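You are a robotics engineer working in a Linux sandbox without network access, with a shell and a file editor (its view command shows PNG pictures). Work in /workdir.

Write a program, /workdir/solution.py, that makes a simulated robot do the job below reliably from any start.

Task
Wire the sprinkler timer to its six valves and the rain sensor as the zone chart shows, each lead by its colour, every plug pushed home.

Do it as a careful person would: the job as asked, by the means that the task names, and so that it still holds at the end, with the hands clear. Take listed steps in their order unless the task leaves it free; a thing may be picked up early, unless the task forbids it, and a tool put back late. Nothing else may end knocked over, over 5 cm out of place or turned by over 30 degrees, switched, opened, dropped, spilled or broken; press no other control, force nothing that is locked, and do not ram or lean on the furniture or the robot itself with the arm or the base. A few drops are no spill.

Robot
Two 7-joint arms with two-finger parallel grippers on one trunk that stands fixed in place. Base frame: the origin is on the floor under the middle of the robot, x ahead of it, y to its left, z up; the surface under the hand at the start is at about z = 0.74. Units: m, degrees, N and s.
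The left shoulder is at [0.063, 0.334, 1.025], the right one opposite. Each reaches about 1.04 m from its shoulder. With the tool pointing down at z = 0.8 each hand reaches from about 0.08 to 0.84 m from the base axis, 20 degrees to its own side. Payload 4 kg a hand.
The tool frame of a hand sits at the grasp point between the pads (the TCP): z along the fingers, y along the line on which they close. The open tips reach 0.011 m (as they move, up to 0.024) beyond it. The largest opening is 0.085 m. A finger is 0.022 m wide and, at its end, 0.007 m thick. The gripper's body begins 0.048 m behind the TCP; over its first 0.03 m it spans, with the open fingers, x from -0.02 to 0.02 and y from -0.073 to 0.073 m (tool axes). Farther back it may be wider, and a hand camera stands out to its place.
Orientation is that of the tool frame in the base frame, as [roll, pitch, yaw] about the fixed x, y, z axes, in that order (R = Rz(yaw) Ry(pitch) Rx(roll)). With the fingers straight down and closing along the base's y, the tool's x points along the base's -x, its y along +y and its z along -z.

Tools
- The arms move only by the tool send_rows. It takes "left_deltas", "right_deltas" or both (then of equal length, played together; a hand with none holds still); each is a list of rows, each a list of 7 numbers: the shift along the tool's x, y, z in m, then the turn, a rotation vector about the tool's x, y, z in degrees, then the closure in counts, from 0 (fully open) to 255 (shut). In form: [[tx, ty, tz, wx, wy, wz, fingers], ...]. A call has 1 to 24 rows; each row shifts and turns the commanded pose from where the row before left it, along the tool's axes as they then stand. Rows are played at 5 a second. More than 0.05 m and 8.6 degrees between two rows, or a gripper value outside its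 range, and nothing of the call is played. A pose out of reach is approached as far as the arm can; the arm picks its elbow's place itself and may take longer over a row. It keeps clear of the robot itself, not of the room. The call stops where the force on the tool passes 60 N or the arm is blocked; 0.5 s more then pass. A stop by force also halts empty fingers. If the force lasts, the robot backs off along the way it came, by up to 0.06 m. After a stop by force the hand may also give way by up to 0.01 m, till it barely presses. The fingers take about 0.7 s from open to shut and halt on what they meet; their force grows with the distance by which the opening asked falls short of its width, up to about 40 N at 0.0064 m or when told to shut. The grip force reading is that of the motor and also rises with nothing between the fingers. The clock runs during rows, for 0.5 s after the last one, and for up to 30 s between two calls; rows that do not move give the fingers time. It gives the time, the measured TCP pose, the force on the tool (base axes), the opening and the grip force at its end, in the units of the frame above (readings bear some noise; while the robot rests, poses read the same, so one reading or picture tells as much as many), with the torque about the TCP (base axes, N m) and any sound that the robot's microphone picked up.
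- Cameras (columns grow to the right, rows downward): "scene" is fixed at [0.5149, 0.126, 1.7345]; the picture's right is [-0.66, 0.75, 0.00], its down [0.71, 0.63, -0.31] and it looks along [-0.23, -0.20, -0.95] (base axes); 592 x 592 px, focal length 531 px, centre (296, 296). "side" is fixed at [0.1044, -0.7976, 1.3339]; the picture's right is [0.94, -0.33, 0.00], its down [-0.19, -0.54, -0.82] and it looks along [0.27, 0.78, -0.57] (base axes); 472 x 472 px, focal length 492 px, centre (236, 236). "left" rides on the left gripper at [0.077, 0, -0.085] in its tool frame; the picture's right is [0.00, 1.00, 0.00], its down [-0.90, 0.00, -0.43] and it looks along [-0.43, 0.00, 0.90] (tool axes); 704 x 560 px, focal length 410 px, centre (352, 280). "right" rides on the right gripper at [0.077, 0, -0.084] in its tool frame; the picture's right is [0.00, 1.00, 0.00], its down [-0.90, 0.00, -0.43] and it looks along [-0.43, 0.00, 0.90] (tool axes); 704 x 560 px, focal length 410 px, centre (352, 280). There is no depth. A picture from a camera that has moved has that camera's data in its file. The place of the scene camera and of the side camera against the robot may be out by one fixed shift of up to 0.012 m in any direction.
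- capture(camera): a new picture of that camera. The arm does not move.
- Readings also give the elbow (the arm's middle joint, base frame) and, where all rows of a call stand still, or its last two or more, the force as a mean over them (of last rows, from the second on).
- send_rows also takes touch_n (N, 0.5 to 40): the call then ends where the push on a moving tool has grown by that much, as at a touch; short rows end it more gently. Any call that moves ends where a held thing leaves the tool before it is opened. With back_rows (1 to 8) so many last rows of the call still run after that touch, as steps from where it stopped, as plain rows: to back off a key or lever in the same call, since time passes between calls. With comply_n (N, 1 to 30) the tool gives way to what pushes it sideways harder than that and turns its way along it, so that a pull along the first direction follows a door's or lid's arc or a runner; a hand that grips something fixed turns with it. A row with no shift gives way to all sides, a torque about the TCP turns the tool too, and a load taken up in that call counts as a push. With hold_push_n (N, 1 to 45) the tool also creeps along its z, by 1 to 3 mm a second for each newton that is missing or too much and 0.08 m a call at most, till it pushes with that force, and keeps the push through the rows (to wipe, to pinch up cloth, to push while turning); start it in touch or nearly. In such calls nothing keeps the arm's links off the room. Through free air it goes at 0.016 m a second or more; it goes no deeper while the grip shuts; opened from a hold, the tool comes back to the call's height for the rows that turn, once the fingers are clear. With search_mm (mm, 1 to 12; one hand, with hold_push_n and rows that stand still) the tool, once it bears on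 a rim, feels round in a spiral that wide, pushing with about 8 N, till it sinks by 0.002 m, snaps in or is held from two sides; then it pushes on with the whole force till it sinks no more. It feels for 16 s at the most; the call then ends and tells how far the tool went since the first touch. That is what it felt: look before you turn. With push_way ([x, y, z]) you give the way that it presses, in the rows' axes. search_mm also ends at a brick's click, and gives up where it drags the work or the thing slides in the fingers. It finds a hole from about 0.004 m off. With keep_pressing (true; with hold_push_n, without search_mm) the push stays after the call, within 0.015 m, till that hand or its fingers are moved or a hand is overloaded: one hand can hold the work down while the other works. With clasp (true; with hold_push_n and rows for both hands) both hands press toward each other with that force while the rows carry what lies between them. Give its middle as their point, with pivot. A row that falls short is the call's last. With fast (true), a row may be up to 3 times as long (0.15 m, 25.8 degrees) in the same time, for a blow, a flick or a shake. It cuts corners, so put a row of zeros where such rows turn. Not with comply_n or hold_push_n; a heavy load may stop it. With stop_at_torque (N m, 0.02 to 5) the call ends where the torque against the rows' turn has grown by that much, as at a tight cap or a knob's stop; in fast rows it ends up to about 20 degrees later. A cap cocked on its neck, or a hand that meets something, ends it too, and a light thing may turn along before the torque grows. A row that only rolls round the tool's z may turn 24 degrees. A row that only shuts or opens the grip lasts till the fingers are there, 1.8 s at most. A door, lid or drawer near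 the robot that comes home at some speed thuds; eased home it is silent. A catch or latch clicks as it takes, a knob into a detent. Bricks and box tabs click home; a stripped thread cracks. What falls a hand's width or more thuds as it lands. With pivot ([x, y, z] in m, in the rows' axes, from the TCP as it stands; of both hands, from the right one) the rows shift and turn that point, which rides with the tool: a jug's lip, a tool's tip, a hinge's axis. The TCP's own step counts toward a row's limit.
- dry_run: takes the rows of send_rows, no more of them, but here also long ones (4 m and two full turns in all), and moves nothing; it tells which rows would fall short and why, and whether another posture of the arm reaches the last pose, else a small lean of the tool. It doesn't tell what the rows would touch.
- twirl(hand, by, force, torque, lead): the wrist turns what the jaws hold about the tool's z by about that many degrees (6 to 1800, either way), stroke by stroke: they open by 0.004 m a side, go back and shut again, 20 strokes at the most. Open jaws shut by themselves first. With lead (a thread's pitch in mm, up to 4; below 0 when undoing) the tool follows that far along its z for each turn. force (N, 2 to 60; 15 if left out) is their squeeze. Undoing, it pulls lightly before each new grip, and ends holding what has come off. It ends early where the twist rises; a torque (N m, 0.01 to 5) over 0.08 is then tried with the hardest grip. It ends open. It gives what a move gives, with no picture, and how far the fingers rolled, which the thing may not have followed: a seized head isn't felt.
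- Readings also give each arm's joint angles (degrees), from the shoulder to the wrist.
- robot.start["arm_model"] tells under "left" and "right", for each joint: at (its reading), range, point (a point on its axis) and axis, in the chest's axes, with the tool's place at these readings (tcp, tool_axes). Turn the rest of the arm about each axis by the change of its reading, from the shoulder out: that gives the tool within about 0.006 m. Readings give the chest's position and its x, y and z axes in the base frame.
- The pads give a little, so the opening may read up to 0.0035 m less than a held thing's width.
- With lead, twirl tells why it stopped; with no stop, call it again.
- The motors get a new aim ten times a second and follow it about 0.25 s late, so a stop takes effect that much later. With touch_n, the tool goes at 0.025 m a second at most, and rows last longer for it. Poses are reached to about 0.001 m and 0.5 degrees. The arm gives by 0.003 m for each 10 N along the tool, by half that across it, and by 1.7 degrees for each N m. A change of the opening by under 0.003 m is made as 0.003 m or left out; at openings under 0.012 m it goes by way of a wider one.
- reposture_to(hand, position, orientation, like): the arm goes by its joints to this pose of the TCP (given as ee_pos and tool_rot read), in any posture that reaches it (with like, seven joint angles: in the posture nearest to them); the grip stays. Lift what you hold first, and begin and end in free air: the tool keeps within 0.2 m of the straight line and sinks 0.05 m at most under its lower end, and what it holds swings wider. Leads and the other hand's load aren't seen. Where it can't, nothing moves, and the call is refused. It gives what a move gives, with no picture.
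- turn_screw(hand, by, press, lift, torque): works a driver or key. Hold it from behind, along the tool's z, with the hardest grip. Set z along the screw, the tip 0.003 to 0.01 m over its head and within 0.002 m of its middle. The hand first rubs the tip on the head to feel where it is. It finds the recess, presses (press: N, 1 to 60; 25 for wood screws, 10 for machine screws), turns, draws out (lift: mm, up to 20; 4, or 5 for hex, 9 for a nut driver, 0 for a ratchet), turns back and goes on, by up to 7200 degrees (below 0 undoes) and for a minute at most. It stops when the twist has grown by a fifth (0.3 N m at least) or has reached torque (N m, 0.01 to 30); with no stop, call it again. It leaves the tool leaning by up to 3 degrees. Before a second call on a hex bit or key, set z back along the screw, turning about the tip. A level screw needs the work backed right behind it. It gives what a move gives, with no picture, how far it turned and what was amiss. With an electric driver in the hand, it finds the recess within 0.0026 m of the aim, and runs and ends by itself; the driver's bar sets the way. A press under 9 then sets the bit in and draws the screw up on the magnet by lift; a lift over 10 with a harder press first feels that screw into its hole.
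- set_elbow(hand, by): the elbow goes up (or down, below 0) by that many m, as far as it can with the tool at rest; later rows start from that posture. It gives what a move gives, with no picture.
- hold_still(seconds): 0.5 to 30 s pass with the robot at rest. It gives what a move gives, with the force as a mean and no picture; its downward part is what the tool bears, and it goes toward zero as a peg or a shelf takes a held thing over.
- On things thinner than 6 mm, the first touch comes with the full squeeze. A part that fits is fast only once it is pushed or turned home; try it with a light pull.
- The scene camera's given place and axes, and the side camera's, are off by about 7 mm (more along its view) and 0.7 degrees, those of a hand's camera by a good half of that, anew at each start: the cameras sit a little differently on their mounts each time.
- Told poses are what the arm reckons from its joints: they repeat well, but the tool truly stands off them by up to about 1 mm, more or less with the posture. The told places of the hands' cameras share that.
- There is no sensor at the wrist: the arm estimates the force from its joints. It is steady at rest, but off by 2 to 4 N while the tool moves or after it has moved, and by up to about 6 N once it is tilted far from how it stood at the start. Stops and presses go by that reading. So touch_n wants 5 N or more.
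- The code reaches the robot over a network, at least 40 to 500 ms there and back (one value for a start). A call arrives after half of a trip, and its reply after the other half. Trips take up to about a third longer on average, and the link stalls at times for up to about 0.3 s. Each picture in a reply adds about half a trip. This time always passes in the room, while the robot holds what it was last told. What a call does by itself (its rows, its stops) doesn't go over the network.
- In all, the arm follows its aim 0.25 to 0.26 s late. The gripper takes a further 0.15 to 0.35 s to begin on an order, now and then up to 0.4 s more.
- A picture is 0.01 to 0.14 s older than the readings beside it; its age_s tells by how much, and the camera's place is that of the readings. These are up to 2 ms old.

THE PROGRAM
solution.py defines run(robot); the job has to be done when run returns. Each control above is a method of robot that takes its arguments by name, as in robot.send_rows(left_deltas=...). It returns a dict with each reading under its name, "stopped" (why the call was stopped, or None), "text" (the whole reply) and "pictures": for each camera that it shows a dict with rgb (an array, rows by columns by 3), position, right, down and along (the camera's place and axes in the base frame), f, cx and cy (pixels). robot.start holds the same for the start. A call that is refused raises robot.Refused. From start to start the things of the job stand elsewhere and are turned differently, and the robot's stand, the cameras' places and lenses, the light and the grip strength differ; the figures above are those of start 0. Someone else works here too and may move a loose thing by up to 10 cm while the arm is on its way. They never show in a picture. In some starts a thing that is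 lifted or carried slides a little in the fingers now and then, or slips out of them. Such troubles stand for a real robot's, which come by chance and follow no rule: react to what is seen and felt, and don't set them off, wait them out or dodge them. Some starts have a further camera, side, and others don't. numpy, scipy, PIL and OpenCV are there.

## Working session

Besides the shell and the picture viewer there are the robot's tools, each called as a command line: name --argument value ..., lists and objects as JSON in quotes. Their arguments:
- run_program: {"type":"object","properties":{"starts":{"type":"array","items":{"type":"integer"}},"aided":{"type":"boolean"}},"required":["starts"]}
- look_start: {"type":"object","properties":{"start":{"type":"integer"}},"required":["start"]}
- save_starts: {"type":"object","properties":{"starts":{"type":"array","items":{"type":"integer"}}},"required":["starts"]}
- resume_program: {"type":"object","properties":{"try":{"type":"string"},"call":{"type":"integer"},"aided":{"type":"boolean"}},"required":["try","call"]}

Start 0 reads:
time_s: 0.0
left_ee_pos: [0.3766, 0.0149, 1.0539]
left_tool_rot: [-179.9, 0.1, -180.0]
left_contact_force: [0.1, -0.1, -0.3]
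left_wrist_torque: [-0.01, 0.06, -0.05]
left_width: 0.0851
left_gripper_force: 0.2
left_joint angles: [40.0, 19.4, -6.8, 81.6, 2.3, 79.1, 133.1]
left_elbow: [0.1698, 0.2449, 1.422]
right_ee_pos: [0.4934, -0.387, 1.046]
right_tool_rot: [-180.0, 0.0, -180.0]
right_contact_force: [0.0, 0.0, 0.0]
right_wrist_torque: [0.0, 0.0, 0.01]
right_width: 0.0851
right_gripper_force: 0.1
right_joint angles: [29.6, 23.5, 55.6, 86.1, -19.5, 80.6, -153.0]
right_elbow: [0.2139, -0.2519, 1.4089]
chest position: [-0.0002, -0.0002, 1.0249]
chest axes: [[1.0, 0.0, 0.0], [0.0, 1.0, 0.0], [0.0, 0.0, 1.0]]
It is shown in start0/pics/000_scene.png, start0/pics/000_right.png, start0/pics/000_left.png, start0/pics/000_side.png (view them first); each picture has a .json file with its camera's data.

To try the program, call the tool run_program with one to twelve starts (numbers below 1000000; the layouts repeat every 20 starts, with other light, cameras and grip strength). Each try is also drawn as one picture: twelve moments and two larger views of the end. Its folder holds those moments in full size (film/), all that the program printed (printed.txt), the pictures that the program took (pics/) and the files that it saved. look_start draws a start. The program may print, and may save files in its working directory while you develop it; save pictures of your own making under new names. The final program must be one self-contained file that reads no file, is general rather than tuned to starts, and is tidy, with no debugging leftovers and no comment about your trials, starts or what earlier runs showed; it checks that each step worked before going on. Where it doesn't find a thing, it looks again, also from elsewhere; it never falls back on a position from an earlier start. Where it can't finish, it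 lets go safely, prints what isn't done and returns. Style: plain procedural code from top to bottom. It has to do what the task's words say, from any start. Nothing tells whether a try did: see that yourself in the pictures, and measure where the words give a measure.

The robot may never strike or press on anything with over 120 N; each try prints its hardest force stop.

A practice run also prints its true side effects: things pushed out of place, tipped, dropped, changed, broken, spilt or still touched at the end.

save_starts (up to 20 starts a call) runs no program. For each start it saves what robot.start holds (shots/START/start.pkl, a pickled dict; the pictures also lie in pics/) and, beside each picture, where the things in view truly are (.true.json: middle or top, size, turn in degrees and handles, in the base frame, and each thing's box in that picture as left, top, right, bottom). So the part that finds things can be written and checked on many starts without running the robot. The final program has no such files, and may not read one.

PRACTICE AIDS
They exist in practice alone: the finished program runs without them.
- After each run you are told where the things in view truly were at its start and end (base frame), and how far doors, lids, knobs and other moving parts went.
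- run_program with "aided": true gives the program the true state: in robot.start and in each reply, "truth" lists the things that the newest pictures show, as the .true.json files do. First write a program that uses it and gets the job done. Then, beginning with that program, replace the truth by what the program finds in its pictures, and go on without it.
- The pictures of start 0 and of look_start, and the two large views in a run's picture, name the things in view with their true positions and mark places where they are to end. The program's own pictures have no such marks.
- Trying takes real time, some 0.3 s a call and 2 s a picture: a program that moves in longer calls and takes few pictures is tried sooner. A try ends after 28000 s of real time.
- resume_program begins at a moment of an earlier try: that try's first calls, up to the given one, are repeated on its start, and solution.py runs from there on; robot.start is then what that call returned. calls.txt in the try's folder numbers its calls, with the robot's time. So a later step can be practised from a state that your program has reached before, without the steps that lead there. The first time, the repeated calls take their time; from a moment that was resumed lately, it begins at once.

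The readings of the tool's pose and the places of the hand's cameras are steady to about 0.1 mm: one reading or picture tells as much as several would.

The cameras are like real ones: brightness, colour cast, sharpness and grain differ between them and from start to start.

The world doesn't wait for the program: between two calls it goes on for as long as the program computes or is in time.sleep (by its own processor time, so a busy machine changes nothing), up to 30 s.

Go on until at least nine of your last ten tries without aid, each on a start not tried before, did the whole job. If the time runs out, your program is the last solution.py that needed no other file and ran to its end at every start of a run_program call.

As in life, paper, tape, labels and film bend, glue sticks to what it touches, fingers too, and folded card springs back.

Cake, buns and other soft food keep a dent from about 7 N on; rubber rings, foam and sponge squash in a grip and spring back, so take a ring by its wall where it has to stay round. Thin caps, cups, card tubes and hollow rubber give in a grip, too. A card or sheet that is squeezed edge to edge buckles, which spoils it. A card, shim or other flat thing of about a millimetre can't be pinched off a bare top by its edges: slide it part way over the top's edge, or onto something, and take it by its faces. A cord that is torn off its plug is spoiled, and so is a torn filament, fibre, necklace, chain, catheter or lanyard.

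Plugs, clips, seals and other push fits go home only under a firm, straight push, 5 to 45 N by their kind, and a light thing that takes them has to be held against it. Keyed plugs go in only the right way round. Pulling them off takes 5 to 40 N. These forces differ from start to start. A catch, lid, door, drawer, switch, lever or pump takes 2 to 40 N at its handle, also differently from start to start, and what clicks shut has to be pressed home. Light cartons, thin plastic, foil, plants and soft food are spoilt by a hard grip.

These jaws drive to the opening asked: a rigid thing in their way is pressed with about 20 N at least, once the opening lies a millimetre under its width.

```bash
cd /workdir; ls -laR . | head -60; cat start0/pics/*.json; nproc; free -g; python3 -V
```

```text
.:
total 16
drwxr-xr-x  4 agent agent 4096 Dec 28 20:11 .
drwxr-xr-x 22 root  root  4096 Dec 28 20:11 ..
drwxr-xr-x  2 agent agent 4096 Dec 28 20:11 pics
drwxr-xr-x  3 agent agent 4096 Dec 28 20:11 start0

./pics:
total 8
drwxr-xr-x 2 agent agent 4096 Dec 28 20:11 .
drwxr-xr-x 4 agent agent 4096 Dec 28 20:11 ..

./start0:
total 12
drwxr-xr-x 3 agent agent 4096 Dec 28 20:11 .
drwxr-xr-x 4 agent agent 4096 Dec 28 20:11 ..
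drwxr-xr-x 2 agent agent 4096 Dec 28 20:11 pics

./start0/pics:
total 1944
drwxr-xr-x 2 agent agent   4096 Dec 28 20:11 .
drwxr-xr-x 3 agent agent   4096 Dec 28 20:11 ..
-rw-r--r-- 1 agent agent    191 Jan  1  1970 000_left.json
-rw-r--r-- 1 agent agent 475845 Jan  1  1970 000_left.png
-rw-r--r-- 1 agent agent    193 Jan  1  1970 000_right.json
-rw-r--r-- 1 agent agent 510602 Jan  1  1970 000_right.png
-rw-r--r-- 1 agent agent    194 Jan  1  1970 000_scene.json
-rw-r--r-- 1 agent agent 608190 Jan  1  1970 000_scene.png
-rw-r--r-- 1 agent agent    199 Jan  1  1970 000_side.json
-rw-r--r-- 1 agent agent 363613 Jan  1  1970 000_side.png
{"position": [0.2995, 0.0148, 1.1367], "right": [-0.0021, 1.0, -0.0], "down": [0.902, 0.0018, 0.4318], "along": [0.4318, 0.0009, -0.902], "f": 409.7, "cx": 352.0, "cy": 280.0, "age_s": 0.024}{"position": [0.4156, -0.3878, 1.1312], "right": [-0.0004, 1.0, 0.0009], "down": [0.9022, -0.0, 0.4313], "along": [0.4313, 0.001, -0.9022], "f": 409.7, "cx": 352.0, "cy": 280.0, "age_s": 0.019}{"position": [0.5149, 0.126, 1.7345], "right": [-0.663, 0.7486, 0.0], "down": [0.7124, 0.6309, -0.3073], "along": [-0.23, -0.2037, -0.9516], "f": 531.4, "cx": 296.0, "cy": 296.0, "age_s": 0.059}{"position": [0.1044, -0.7976, 1.3339], "right": [0.9448, -0.3276, 0.0], "down": [-0.1865, -0.5378, -0.8222], "along": [0.2693, 0.7768, -0.5692], "f": 491.9, "cx": 236.0, "cy": 236.0, "age_s": 0.061}2
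               total        used        free      shared  buff/cache   available
Mem:               3           0           3           0           0           3
Swap:              0           0           0
Python 3.13.15
```

View /workdir/start0/pics/000_scene.png

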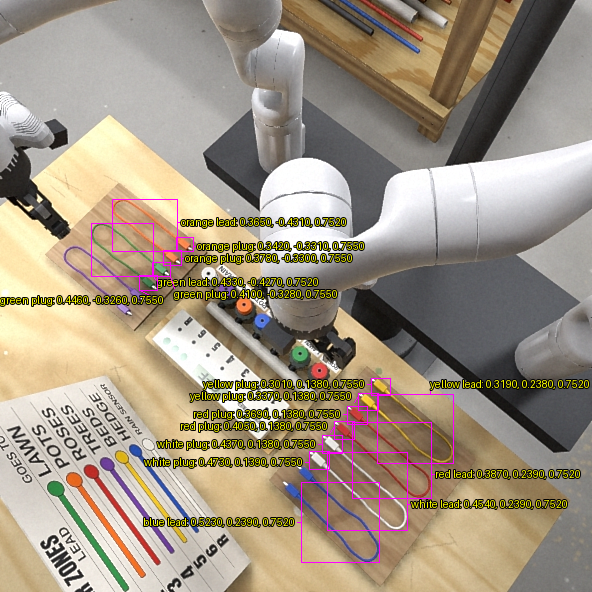

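View /workdir/start0/pics/000_right.png

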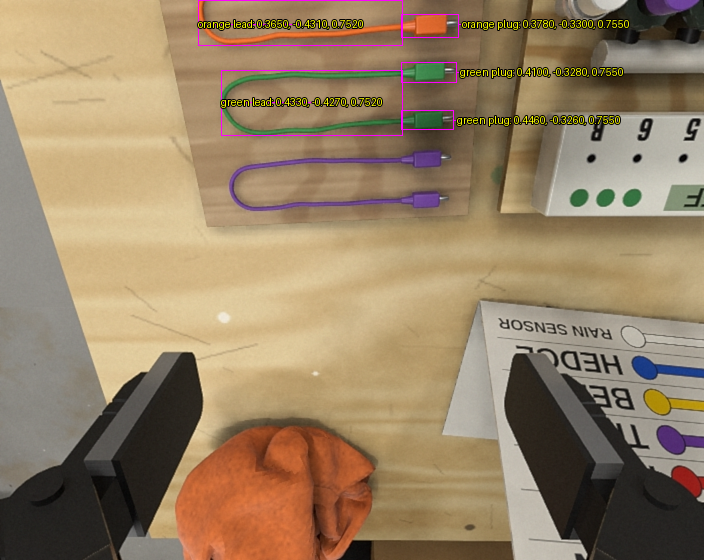

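View /workdir/start0/pics/000_left.png

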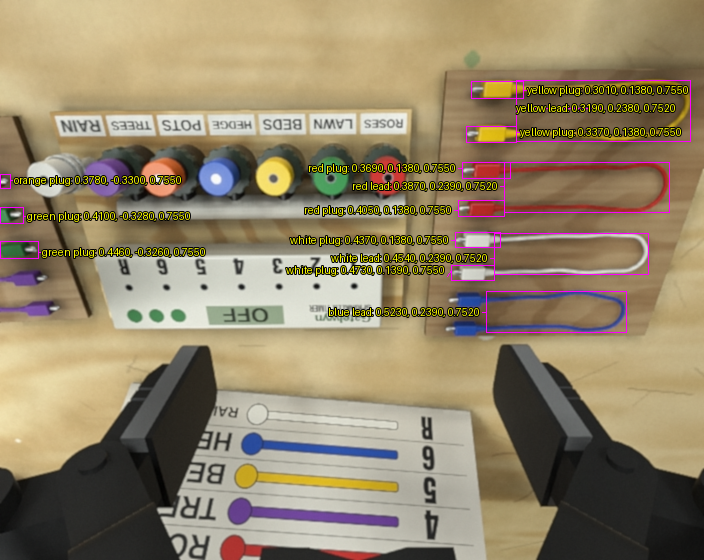

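View /workdir/start0/pics/000_side.png

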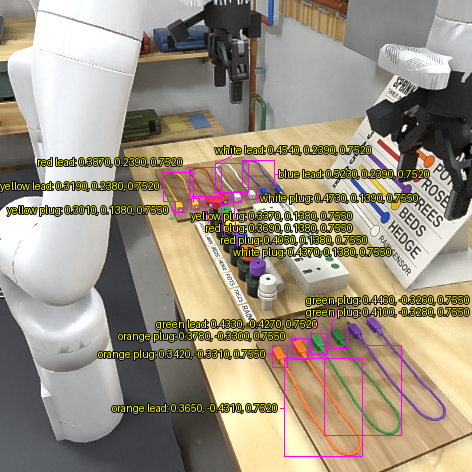

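save_starts --starts '[0,1,2,3,4,5,6,7,8,9,10,11,12,13,14,15,16,17,18,19]'

```text
shots/0: start.pkl, pics/000_scene.true.json, pics/000_right.true.json, pics/000_left.true.json, pics/000_side.true.json
shots/1: start.pkl, pics/000_scene.true.json, pics/000_right.true.json, pics/000_left.true.json, pics/000_side.true.json
shots/2: start.pkl, pics/000_scene.true.json, pics/000_right.true.json, pics/000_left.true.json, pics/000_side.true.json
shots/3: start.pkl, pics/000_scene.true.json, pics/000_right.true.json, pics/000_left.true.json, pics/000_side.true.json
shots/4: start.pkl, pics/000_scene.true.json, pics/000_right.true.json, pics/000_left.true.json, pics/000_side.true.json
shots/5: start.pkl, pics/000_scene.true.json, pics/000_right.true.json, pics/000_left.true.json, pics/000_side.true.json
shots/6: start.pkl, pics/000_scene.true.json, pics/000_right.true.json, pics/000_left.true.json, pics/000_side.true.json
shots/7: start.pkl, pics/000_scene.true.json, pics/000_right.true.json, pics/000_left.true.json, pics/000_side.true.json
shots/8: start.pkl, pics/000_scene.true.json, pics/000_right.true.json, pics/000_left.true.json, pics/000_side.true.json
shots/9: start.pkl, pics/000_scene.true.json, pics/000_right.true.json, pics/000_left.true.json, pics/000_side.true.json
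shots/10: start.pkl, pics/000_scene.true.json, pics/000_right.true.json, pics/000_left.true.json, pics/000_side.true.json
shots/11: start.pkl, pics/000_scene.true.json, pics/000_right.true.json, pics/000_left.true.json, pics/000_side.true.json
shots/12: start.pkl, pics/000_scene.true.json, pics/000_right.true.json, pics/000_left.true.json, pics/000_side.true.json
shots/13: start.pkl, pics/000_scene.true.json, pics/000_right.true.json, pics/000_left.true.json, pics/000_side.true.json
shots/14: start.pkl, pics/000_scene.true.json, pics/000_right.true.json, pics/000_left.true.json, pics/000_side.true.json
shots/15: start.pkl, pics/000_scene.true.json, pics/000_right.true.json, pics/000_left.true.json, pics/000_side.true.json
shots/16: start.pkl, pics/000_scene.true.json, pics/000_right.true.json, pics/000_left.true.json, pics/000_side.true.json
shots/17: start.pkl, pics/000_scene.true.json, pics/000_right.true.json, pics/000_left.true.json, pics/000_side.true.json
shots/18: start.pkl, pics/000_scene.true.json, pics/000_right.true.json, pics/000_left.true.json, pics/000_side.true.json
shots/19: start.pkl, pics/000_scene.true.json, pics/000_right.true.json, pics/000_left.true.json, pics/000_side.true.json
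```

```bash
cd /workdir; ls shots/0 shots/0/pics; cat shots/0/pics/000_scene.true.json; echo; cat shots/0/pics/000_left.true.json; echo; python3 -c "
import pickle
d=pickle.load(open('shots/0/start.pkl','rb'))
for k,v in d.items():
    if k=='pictures':
        for c,p in v.items(): print(c,{a:(b if a!='rgb' else b.shape) for a,b in p.items()})
    else: print(k,repr(v))
"; pip list 2>/dev/null
```

```text
shots/0:
pics
start.pkl

shots/0/pics:
000_left.json
000_left.png
000_left.true.json
000_right.json
000_right.png
000_right.true.json
000_scene.json
000_scene.png
000_scene.true.json
000_side.json
000_side.png
000_side.true.json
{"time_s": 0.0, "things": [{"name": "orange lead", "centre": [0.365, -0.431, 0.752], "corners": [[0.382, -0.503, 0.751], [0.379, -0.349, 0.755], [0.343, -0.351, 0.755], [0.356, -0.502, 0.751]], "top_z": 0.756, "box": [112, 199, 177, 251]}, {"name": "orange plug", "centre": [0.342, -0.331, 0.755], "size": [0.013, 0.013, 0.044], "yaw": -159.0, "tilt": 90, "foot_top_z": [0.749, 0.762], "box": [176, 237, 193, 251]}, {"name": "orange plug", "centre": [0.378, -0.33, 0.755], "size": [0.013, 0.013, 0.044], "yaw": -51.0, "tilt": 90, "foot_top_z": [0.749, 0.762], "box": [163, 250, 181, 265]}, {"name": "yellow lead", "centre": [0.319, 0.238, 0.752], "corners": [[0.337, 0.158, 0.755], [0.33, 0.303, 0.751], [0.304, 0.305, 0.751], [0.301, 0.158, 0.755]], "top_z": 0.756, "box": [377, 394, 453, 463]}, {"name": "yellow plug", "centre": [0.301, 0.138, 0.755], "size": [0.013, 0.013, 0.044], "yaw": -106.0, "tilt": 90, "foot_top_z": [0.749, 0.762], "box": [371, 378, 390, 395]}, {"name": "yellow plug", "centre": [0.337, 0.138, 0.755], "size": [0.013, 0.013, 0.044], "yaw": -66.0, "tilt": 90, "foot_top_z": [0.749, 0.762], "box": [358, 393, 378, 410]}, {"name": "red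 lead", "centre": [0.387, 0.239, 0.752], "corners": [[0.405, 0.158, 0.755], [0.403, 0.307, 0.751], [0.371, 0.306, 0.751], [0.369, 0.158, 0.755]], "top_z": 0.756, "box": [352, 422, 431, 498]}, {"name": "red plug", "centre": [0.369, 0.138, 0.755], "size": [0.013, 0.013, 0.044], "yaw": -49.0, "tilt": 90, "foot_top_z": [0.749, 0.762], "box": [347, 406, 367, 424]}, {"name": "red plug", "centre": [0.405, 0.138, 0.755], "size": [0.013, 0.013, 0.044], "yaw": -82.0, "tilt": 90, "foot_top_z": [0.749, 0.762], "box": [334, 421, 354, 439]}, {"name": "white lead", "centre": [0.454, 0.239, 0.752], "corners": [[0.473, 0.158, 0.755], [0.467, 0.311, 0.751], [0.442, 0.31, 0.751], [0.437, 0.158, 0.755]], "top_z": 0.756, "box": [327, 452, 407, 530]}, {"name": "white plug", "centre": [0.437, 0.138, 0.755], "size": [0.013, 0.013, 0.044], "yaw": -72.0, "tilt": 90, "foot_top_z": [0.749, 0.762], "box": [322, 435, 342, 453]}, {"name": "white plug", "centre": [0.473, 0.139, 0.755], "size": [0.013, 0.013, 0.044], "yaw": -30.0, "tilt": 90, "foot_top_z": [0.749, 0.762], "box": [309, 451, 329, 469]}, {"name": "green lead", "centre": [0.433, -0.427, 0.752], "corners": [[0.451, -0.488, 0.751], [0.447, -0.346, 0.755], [0.411, -0.348, 0.755], [0.423, -0.493, 0.751]], "top_z": 0.756, "box": [91, 223, 153, 276]}, {"name": "green plug", "centre": [0.41, -0.328, 0.755], "size": [0.013, 0.013, 0.044], "yaw": -74.0, "tilt": 90, "foot_top_z": [0.749, 0.762], "box": [152, 262, 170, 276]}, {"name": "green plug", "centre": [0.446, -0.326, 0.755], "size": [0.013, 0.013, 0.044], "yaw": 5.0, "tilt": 90, "foot_top_z": [0.749, 0.762], "box": [139, 275, 157, 290]}, {"name": "blue lead", "centre": [0.523, 0.239, 0.752], "corners": [[0.541, 0.158, 0.755], [0.538, 0.307, 0.751], [0.513, 0.307, 0.751], [0.505, 0.158, 0.755]],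 "top_z": 0.756, "box": [301, 482, 379, 562]}]}
{"time_s": 0.0, "things": [{"name": "orange lead", "centre": [0.365, -0.431, 0.752], "corners": [[0.382, -0.503, 0.751], [0.379, -0.349, 0.755], [0.343, -0.351, 0.755], [0.356, -0.502, 0.751]], "top_z": 0.756}, {"name": "orange plug", "centre": [0.342, -0.331, 0.755], "size": [0.013, 0.013, 0.044], "yaw": -159.0, "tilt": 90, "foot_top_z": [0.749, 0.762]}, {"name": "orange plug", "centre": [0.378, -0.33, 0.755], "size": [0.013, 0.013, 0.044], "yaw": -51.0, "tilt": 90, "foot_top_z": [0.749, 0.762], "box": [0, 174, 10, 188]}, {"name": "yellow lead", "centre": [0.319, 0.238, 0.752], "corners": [[0.337, 0.158, 0.755], [0.33, 0.303, 0.751], [0.304, 0.305, 0.751], [0.301, 0.158, 0.755]], "top_z": 0.756, "box": [516, 80, 690, 141]}, {"name": "yellow plug", "centre": [0.301, 0.138, 0.755], "size": [0.013, 0.013, 0.044], "yaw": -106.0, "tilt": 90, "foot_top_z": [0.749, 0.762], "box": [471, 81, 523, 98]}, {"name": "yellow plug", "centre": [0.337, 0.138, 0.755], "size": [0.013, 0.013, 0.044], "yaw": -66.0, "tilt": 90, "foot_top_z": [0.749, 0.762], "box": [466, 126, 516, 142]}, {"name": "red lead", "centre": [0.387, 0.239, 0.752], "corners": [[0.405, 0.158, 0.755], [0.403, 0.307, 0.751], [0.371, 0.306, 0.751], [0.369, 0.158, 0.755]], "top_z": 0.756, "box": [504, 162, 669, 212]}, {"name": "red plug", "centre": [0.369, 0.138, 0.755], "size": [0.013, 0.013, 0.044], "yaw": -49.0, "tilt": 90, "foot_top_z": [0.749, 0.762], "box": [462, 162, 510, 178]}, {"name": "red plug", "centre": [0.405, 0.138, 0.755], "size": [0.013, 0.013, 0.044], "yaw": -82.0, "tilt": 90, "foot_top_z": [0.749, 0.762], "box": [458, 200, 504, 216]}, {"name": "white lead", "centre": [0.454, 0.239, 0.752], "corners": [[0.473, 0.158, 0.755], [0.467, 0.311, 0.751], [0.442, 0.31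, 0.751], [0.437, 0.158, 0.755]], "top_z": 0.756, "box": [494, 233, 648, 274]}, {"name": "white plug", "centre": [0.437, 0.138, 0.755], "size": [0.013, 0.013, 0.044], "yaw": -72.0, "tilt": 90, "foot_top_z": [0.749, 0.762], "box": [455, 232, 500, 247]}, {"name": "white plug", "centre": [0.473, 0.139, 0.755], "size": [0.013, 0.013, 0.044], "yaw": -30.0, "tilt": 90, "foot_top_z": [0.749, 0.762], "box": [451, 265, 494, 280]}, {"name": "green lead", "centre": [0.433, -0.427, 0.752], "corners": [[0.451, -0.488, 0.751], [0.447, -0.346, 0.755], [0.411, -0.348, 0.755], [0.423, -0.493, 0.751]], "top_z": 0.756}, {"name": "green plug", "centre": [0.41, -0.328, 0.755], "size": [0.013, 0.013, 0.044], "yaw": -74.0, "tilt": 90, "foot_top_z": [0.749, 0.762], "box": [0, 207, 23, 223]}, {"name": "green plug", "centre": [0.446, -0.326, 0.755], "size": [0.013, 0.013, 0.044], "yaw": 5.0, "tilt": 90, "foot_top_z": [0.749, 0.762], "box": [0, 241, 38, 258]}, {"name": "blue lead", "centre": [0.523, 0.239, 0.752], "corners": [[0.541, 0.158, 0.755], [0.538, 0.307, 0.751], [0.513, 0.307, 0.751], [0.505, 0.158, 0.755]], "top_z": 0.756, "box": [486, 291, 626, 332]}]}
stopped None
text 'time_s: 0.0\nleft_ee_pos: [0.3766, 0.0149, 1.0539]\nleft_tool_rot: [-179.9, 0.1, -180.0]\nleft_contact_force: [0.1, -0.1, -0.3]\nleft_wrist_torque: [-0.01, 0.06, -0.05]\nleft_width: 0.0851\nleft_gripper_force: 0.2\nleft_joint angles: [40.0, 19.4, -6.8, 81.6, 2.3, 79.1, 133.1]\nleft_elbow: [0.1698, 0.2449, 1.422]\nright_ee_pos: [0.4934, -0.387, 1.046]\nright_tool_rot: [-180.0, 0.0, -180.0]\nright_contact_force: [0.0, 0.0, 0.0]\nright_wrist_torque: [0.0, 0.0, 0.01]\nright_width: 0.0851\nright_gripper_force: 0.1\nright_joint angles: [29.6, 23.5, 55.6, 86.1, -19.5, 80.6, -153.0]\nright_elbow: [0.2139, -0.2519, 1.4089]\nchest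 position: [-0.0002, -0.0002, 1.0249]\nchest axes: [[1.0, 0.0, 0.0], [0.0, 1.0, 0.0], [0.0, 0.0, 1.0]]'
time_s 0.0
left_ee_pos [0.3766, 0.0149, 1.0539]
left_tool_rot [-179.9, 0.1, -180.0]
left_contact_force [0.1, -0.1, -0.3]
left_wrist_torque [-0.01, 0.06, -0.05]
left_width 0.0851
left_gripper_force 0.2
left_joint angles [40.0, 19.4, -6.8, 81.6, 2.3, 79.1, 133.1]
left_elbow [0.1698, 0.2449, 1.422]
right_ee_pos [0.4934, -0.387, 1.046]
right_tool_rot [-180.0, 0.0, -180.0]
right_contact_force [0.0, 0.0, 0.0]
right_wrist_torque [0.0, 0.0, 0.01]
right_width 0.0851
right_gripper_force 0.1
right_joint angles [29.6, 23.5, 55.6, 86.1, -19.5, 80.6, -153.0]
right_elbow [0.2139, -0.2519, 1.4089]
chest position [-0.0002, -0.0002, 1.0249]
chest axes [[1.0, 0.0, 0.0], [0.0, 1.0, 0.0], [0.0, 0.0, 1.0]]
scene {'position': array([0.5149, 0.126 , 1.7345]), 'right': array([-0.663 ,  0.7486,  0.    ]), 'down': array([ 0.7124,  0.6309, -0.3073]), 'along': array([-0.23  , -0.2037, -0.9516]), 'f': 531.4, 'cx': 296.0, 'cy': 296.0, 'age_s': 0.059, 'rgb': (592, 592, 3)}
right {'position': array([ 0.4156, -0.3878,  1.1312]), 'right': array([-4.e-04,  1.e+00,  9.e-04]), 'down': array([ 0.9022, -0.    ,  0.4313]), 'along': array([ 0.4313,  0.001 , -0.9022]), 'f': 409.7, 'cx': 352.0, 'cy': 280.0, 'age_s': 0.019, 'rgb': (560, 704, 3)}
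left {'position': array([0.2995, 0.0148, 1.1367]), 'right': array([-0.0021,  1.    , -0.    ]), 'down': array([0.902 , 0.0018, 0.4318]), 'along': array([ 4.318e-01,  9.000e-04, -9.020e-01]), 'f': 409.7, 'cx': 352.0, 'cy': 280.0, 'age_s': 0.024, 'rgb': (560, 704, 3)}
side {'position': array([ 0.1044, -0.7976,  1.3339]), 'right': array([ 0.9448, -0.3276,  0.    ]), 'down': array([-0.1865, -0.5378, -0.8222]), 'along': array([ 0.2693,  0.7768, -0.5692]), 'f': 491.9, 'cx': 236.0, 'cy': 236.0, 'age_s': 0.061, 'rgb': (472, 472, 3)}
arm_model {'left': {'at': [39.99, 19.36, -6.77, 81.61, 2.28, 79.09, 133.14], 'range': [[-175.0, 175.0], [-126.0, 126.0], [-175.0, 175.0], [2.0, 145.0], [-175.0, 175.0], [-117.0, 117.0], [-175.0, 175.0]], 'point': [[0.06, 0.33, -0.1284], [0.0635, 0.3341, 0.0], [0.121, 0.2942, 0.1985], [0.1698, 0.245, 0.3972], [0.3053, 0.0913, 0.3583], [0.3764, 0.0154, 0.3384], [0.3764, 0.0151, 0.171]], 'axis': [[0.0, 0.0, -1.0], [0.6427, 0.7661, 0.0], [0.2539, -0.213, 0.9435], [0.7234, 0.6893, -0.0391], [0.6722, -0.7161, -0.1879], [0.7291, 0.6844, 0.0], [0.001, -0.001, -1.0]], 'slides': [False, False, False, False, False, False, False], 'tcp': [0.3765, 0.0149, 0.0289], 'tool_axes': [[-1.0, -0.0008, -0.001], [-0.0008, 1.0, -0.001], [0.001, -0.001, -1.0]]}, 'right': {'at': [29.57, 23.49, 55.62, 86.12, -19.49, 80.6, -153.04], 'range': [[-175.0, 175.0], [-126.0, 126.0], [-175.0, 175.0], [2.0, 145.0], [-175.0, 175.0], [-117.0, 117.0], [-175.0, 175.0]], 'point': [[0.06, -0.33, -0.1284], [0.0627, -0.3347, 0.0], [0.1387, -0.2988, 0.1929], [0.2141, -0.2519, 0.3838], [0.3998, -0.3398, 0.3478], [0.493, -0.3871, 0.3306], [0.4932, -0.387, 0.1631]], 'axis': [[0.0, 0.0, 1.0], [-0.4934, 0.8698, 0.0], [-0.3468, -0.1967, -0.9171], [0.3797, 0.8646, -0.329], [-0.8792, 0.4479, 0.1625], [0.454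, 0.891, 0.0002], [-0.0009, 0.0002, 1.0]], 'slides': [False, False, False, False, False, False, False], 'tcp': [0.4933, -0.387, 0.0211], 'tool_axes': [[-1.0, 0.0007, -0.0009], [0.0007, 1.0, -0.0002], [0.0009, -0.0002, -1.0]]}}
```

```bash
cd /workdir; mkdir -p tmp; python3 -c "
import pickle, numpy as np, cv2
from PIL import Image
for cam,n in (('scene',3),('left',3),('right',3)):
  for g in range(0,20,6):
    ims=[]
    for s in range(g,min(g+6,20)):
        d=pickle.load(open(f'shots/{s}/start.pkl','rb'))
        im=d['pictures'][cam]['rgb'].copy()
        cv2.putText(im,str(s),(10,30),0,1,(255,0,0),2)
        ims.append(cv2.resize(im,(592,592) if cam=='scene' else (704,560)))
    while len(ims)<6: ims.append(ims[0]*0)
    Image.fromarray(np.vstack([np.hstack(ims[:3]),np.hstack(ims[3:])])).save(f'tmp/m_{cam}_{g}.png')
for s in range(20):
    d=pickle.load(open(f'shots/{s}/start.pkl','rb'))
    print(s,d['left_ee_pos'],d['left_tool_rot'],d['right_ee_pos'],d['right_tool_rot'],d['chest position'],{c:(p['rgb'].shape,p['f']) for c,p in d['pictures'].items()},d['pictures']['scene']['position'])
"; python3 -c "
import importlib.metadata as m
print([ (d.metadata['Name'],d.version) for d in m.distributions()])"; which gcc g++
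```

```text
0 [0.3766, 0.0149, 1.0539] [-179.9, 0.1, -180.0] [0.4934, -0.387, 1.046] [-180.0, 0.0, -180.0] [-0.0002, -0.0002, 1.0249] {'scene': ((592, 592, 3), 531.4), 'right': ((560, 704, 3), 409.7), 'left': ((560, 704, 3), 409.7), 'side': ((472, 472, 3), 491.9)} [0.5149 0.126  1.7345]
1 [0.4548, 0.0684, 1.0398] [-180.0, 0.1, 180.0] [0.4829, -0.3999, 1.0395] [180.0, 0.1, -180.0] [0.0, -0.0, 1.0247] {'scene': ((592, 592, 3), 535.0), 'right': ((560, 704, 3), 409.7), 'left': ((560, 704, 3), 409.7), 'side': ((472, 472, 3), 448.4)} [ 0.0793 -0.0117  1.7538]
2 [0.3746, -0.0351, 1.0974] [180.0, 0.0, 180.0] [0.4613, -0.5491, 1.0186] [180.0, 0.0, -180.0] [-0.0001, -0.0002, 1.0248] {'scene': ((592, 592, 3), 813.3), 'right': ((560, 704, 3), 409.7), 'left': ((560, 704, 3), 409.7), 'side': ((472, 472, 3), 449.3)} [-0.0194 -0.4784  2.083 ]
3 [0.3764, -0.0071, 1.0175] [-180.0, 0.0, -180.0] [0.4576, -0.4285, 1.0829] [-180.0, 0.1, 180.0] [0.0, 0.0, 1.0247] {'scene': ((592, 592, 3), 554.6), 'right': ((560, 704, 3), 409.7), 'left': ((560, 704, 3), 409.7), 'side': ((472, 472, 3), 521.4)} [ 0.02   -0.0207  1.7316]
4 [0.4328, 0.1545, 1.0633] [-180.0, 0.0, 180.0] [0.5061, -0.1972, 1.0095] [180.0, 0.1, -179.9] [0.0001, 0.0, 1.0249] {'scene': ((592, 592, 3), 559.1), 'right': ((560, 704, 3), 409.7), 'left': ((560, 704, 3), 409.7), 'side': ((472, 472, 3), 648.4)} [ 0.1016 -0.2036  1.7333]
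5 [0.376, -0.0107, 1.0466] [-180.0, 0.0, 180.0] [0.5177, -0.5433, 1.0216] [-180.0, 0.1, -180.0] [0.0, 0.0, 1.0248] {'scene': ((592, 592, 3), 567.9), 'right': ((560, 704, 3), 409.7), 'left': ((560, 704, 3), 409.7), 'side': ((472, 472, 3), 429.2)} [ 0.6331 -0.2415  1.7525]
6 [0.4399, 0.1349, 1.0617] [180.0, 0.1, -180.0] [0.3982, -0.23, 1.0977] [179.9, 0.1, 180.0] [0.0001, -0.0003, 1.0248] {'scene': ((592, 592, 3), 530.6), 'right': ((560, 704, 3), 409.7), 'left': ((560, 704, 3), 409.7), 'side': ((472, 472, 3), 648.4)} [ 0.1762 -0.0345  1.7805]
7 [0.5381, 0.0756, 1.0004] [180.0, 0.1, 180.0] [0.4349, -0.326, 1.0485] [-180.0, 0.0, 179.9] [-0.0002, -0.0, 1.0249] {'scene': ((592, 592, 3), 529.7), 'right': ((560, 704, 3), 409.7), 'left': ((560, 704, 3), 409.7), 'side': ((472, 472, 3), 405.3)} [ 0.1792 -0.1506  1.7761]
8 [0.4975, 0.2184, 1.0087] [180.0, 0.0, 180.0] [0.4692, -0.2736, 1.0413] [-180.0, 0.0, -180.0] [-0.0001, -0.0001, 1.0248] {'scene': ((592, 592, 3), 570.7), 'right': ((560, 704, 3), 409.7), 'left': ((560, 704, 3), 409.7), 'side': ((472, 472, 3), 603.2)} [0.0603 0.1517 1.7454]
9 [0.5424, -0.0326, 1.0708] [180.0, 0.0, -180.0] [0.4086, -0.5122, 1.0887] [-180.0, 0.0, 180.0] [0.0, 0.0001, 1.0246] {'scene': ((592, 592, 3), 648.3), 'right': ((560, 704, 3), 409.7), 'left': ((560, 704, 3), 409.7), 'side': ((472, 472, 3), 629.6)} [ 0.0226 -0.0057  1.7318]
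10 [0.4572, 0.055, 1.0152] [-180.0, 0.0, -179.8] [0.4995, -0.3795, 1.0461] [-179.9, 0.1, -179.8] [0.0002, -0.0, 1.0249] {'scene': ((592, 592, 3), 601.6), 'right': ((560, 704, 3), 409.7), 'left': ((560, 704, 3), 409.7), 'side': ((472, 472, 3), 643.4)} [ 0.2271 -0.0481  1.8035]
11 [0.4457, 0.1138, 1.0338] [-180.0, -0.1, 179.9] [0.4506, -0.3038, 1.0684] [179.9, 0.0, 180.0] [0.0, 0.0001, 1.025] {'scene': ((592, 592, 3), 537.5), 'right': ((560, 704, 3), 409.7), 'left': ((560, 704, 3), 409.7), 'side': ((472, 472, 3), 410.8)} [ 0.3098 -0.1071  1.7989]
12 [0.4936, 0.2262, 1.0656] [180.0, -0.1, 180.0] [0.5087, -0.191, 1.0299] [-180.0, 0.0, 180.0] [0.0002, -0.0, 1.0248] {'scene': ((592, 592, 3), 535.9), 'right': ((560, 704, 3), 409.7), 'left': ((560, 704, 3), 409.7), 'side': ((472, 472, 3), 441.2)} [0.1769 0.0118 1.785 ]
13 [0.3733, -0.0485, 0.9952] [-180.0, 0.0, 180.0] [0.482, -0.464, 1.0757] [180.0, 0.0, -180.0] [-0.0001, -0.0, 1.025] {'scene': ((592, 592, 3), 754.1), 'right': ((560, 704, 3), 409.7), 'left': ((560, 704, 3), 409.7), 'side': ((472, 472, 3), 454.7)} [ 0.455  -0.0145  2.1558]
14 [0.4536, 0.0752, 1.1021] [-179.9, 0.0, -180.0] [0.4558, -0.2959, 1.0635] [-180.0, 0.0, 179.9] [0.0001, -0.0, 1.0249] {'scene': ((592, 592, 3), 540.6), 'right': ((560, 704, 3), 409.7), 'left': ((560, 704, 3), 409.7), 'side': ((472, 472, 3), 616.9)} [ 0.1064 -0.0882  1.7432]
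15 [0.3737, -0.0432, 1.0574] [-180.0, 0.0, 180.0] [0.4331, -0.4541, 1.0586] [-180.0, 0.0, 180.0] [0.0001, -0.0001, 1.0248] {'scene': ((592, 592, 3), 561.4), 'right': ((560, 704, 3), 409.7), 'left': ((560, 704, 3), 409.7), 'side': ((472, 472, 3), 648.4)} [0.5649 0.0393 1.7693]
16 [0.4773, 0.261, 1.0201] [-180.0, 0.1, 179.9] [0.4472, -0.1079, 1.0414] [-179.9, 0.0, 180.0] [0.0, 0.0001, 1.0248] {'scene': ((592, 592, 3), 551.4), 'right': ((560, 704, 3), 409.7), 'left': ((560, 704, 3), 409.7), 'side': ((472, 472, 3), 513.0)} [0.1968 0.0568 1.7673]
17 [0.4463, 0.1093, 1.034] [-179.9, 0.1, 179.8] [0.4259, -0.3389, 1.0761] [179.9, 0.3, 179.5] [0.0001, -0.0, 1.0249] {'scene': ((592, 592, 3), 632.5), 'right': ((560, 704, 3), 409.7), 'left': ((560, 704, 3), 409.7), 'side': ((472, 472, 3), 595.9)} [ 0.0992 -0.0539  1.7779]
18 [0.4445, 0.1195, 1.0637] [180.0, 0.0, 180.0] [0.4801, -0.2545, 1.0515] [179.9, 0.0, 179.9] [-0.0, 0.0001, 1.0248] {'scene': ((592, 592, 3), 519.7), 'right': ((560, 704, 3), 409.7), 'left': ((560, 704, 3), 409.7), 'side': ((472, 472, 3), 495.9)} [ 0.1624 -0.1974  1.7826]
19 [0.5419, -0.0363, 1.0728] [-180.0, 0.0, -180.0] [0.4712, -0.4539, 1.0283] [-180.0, 0.0, -180.0] [-0.0002, -0.0001, 1.0247] {'scene': ((592, 592, 3), 540.6), 'right': ((560, 704, 3), 409.7), 'left': ((560, 704, 3), 409.7), 'side': ((472, 472, 3), 648.4)} [0.0368 0.0418 1.7642]
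[('opencv-python-headless', '4.12.0.88'), ('PyOpenGL', '3.1.10'), ('scipy', '1.16.1'), ('pillow', '12.3.0'), ('fsspec', '2024.12.0'), ('numpy', '2.3.5'), ('absl-py', '2.2.2'), ('glfw', '2.10.0'), ('mujoco', '3.10.0'), ('etils', '1.12.0'), ('typing_extensions', '4.15.0'), ('importlib_resources', '6.4.4'), ('zipp', '3.21.0')]which: no gcc in (/usr/local/sbin:/usr/local/bin:/usr/sbin:/usr/bin:/sbin:/bin)
which: no g++ in (/usr/local/sbin:/usr/local/bin:/usr/sbin:/usr/bin:/sbin:/bin)
```

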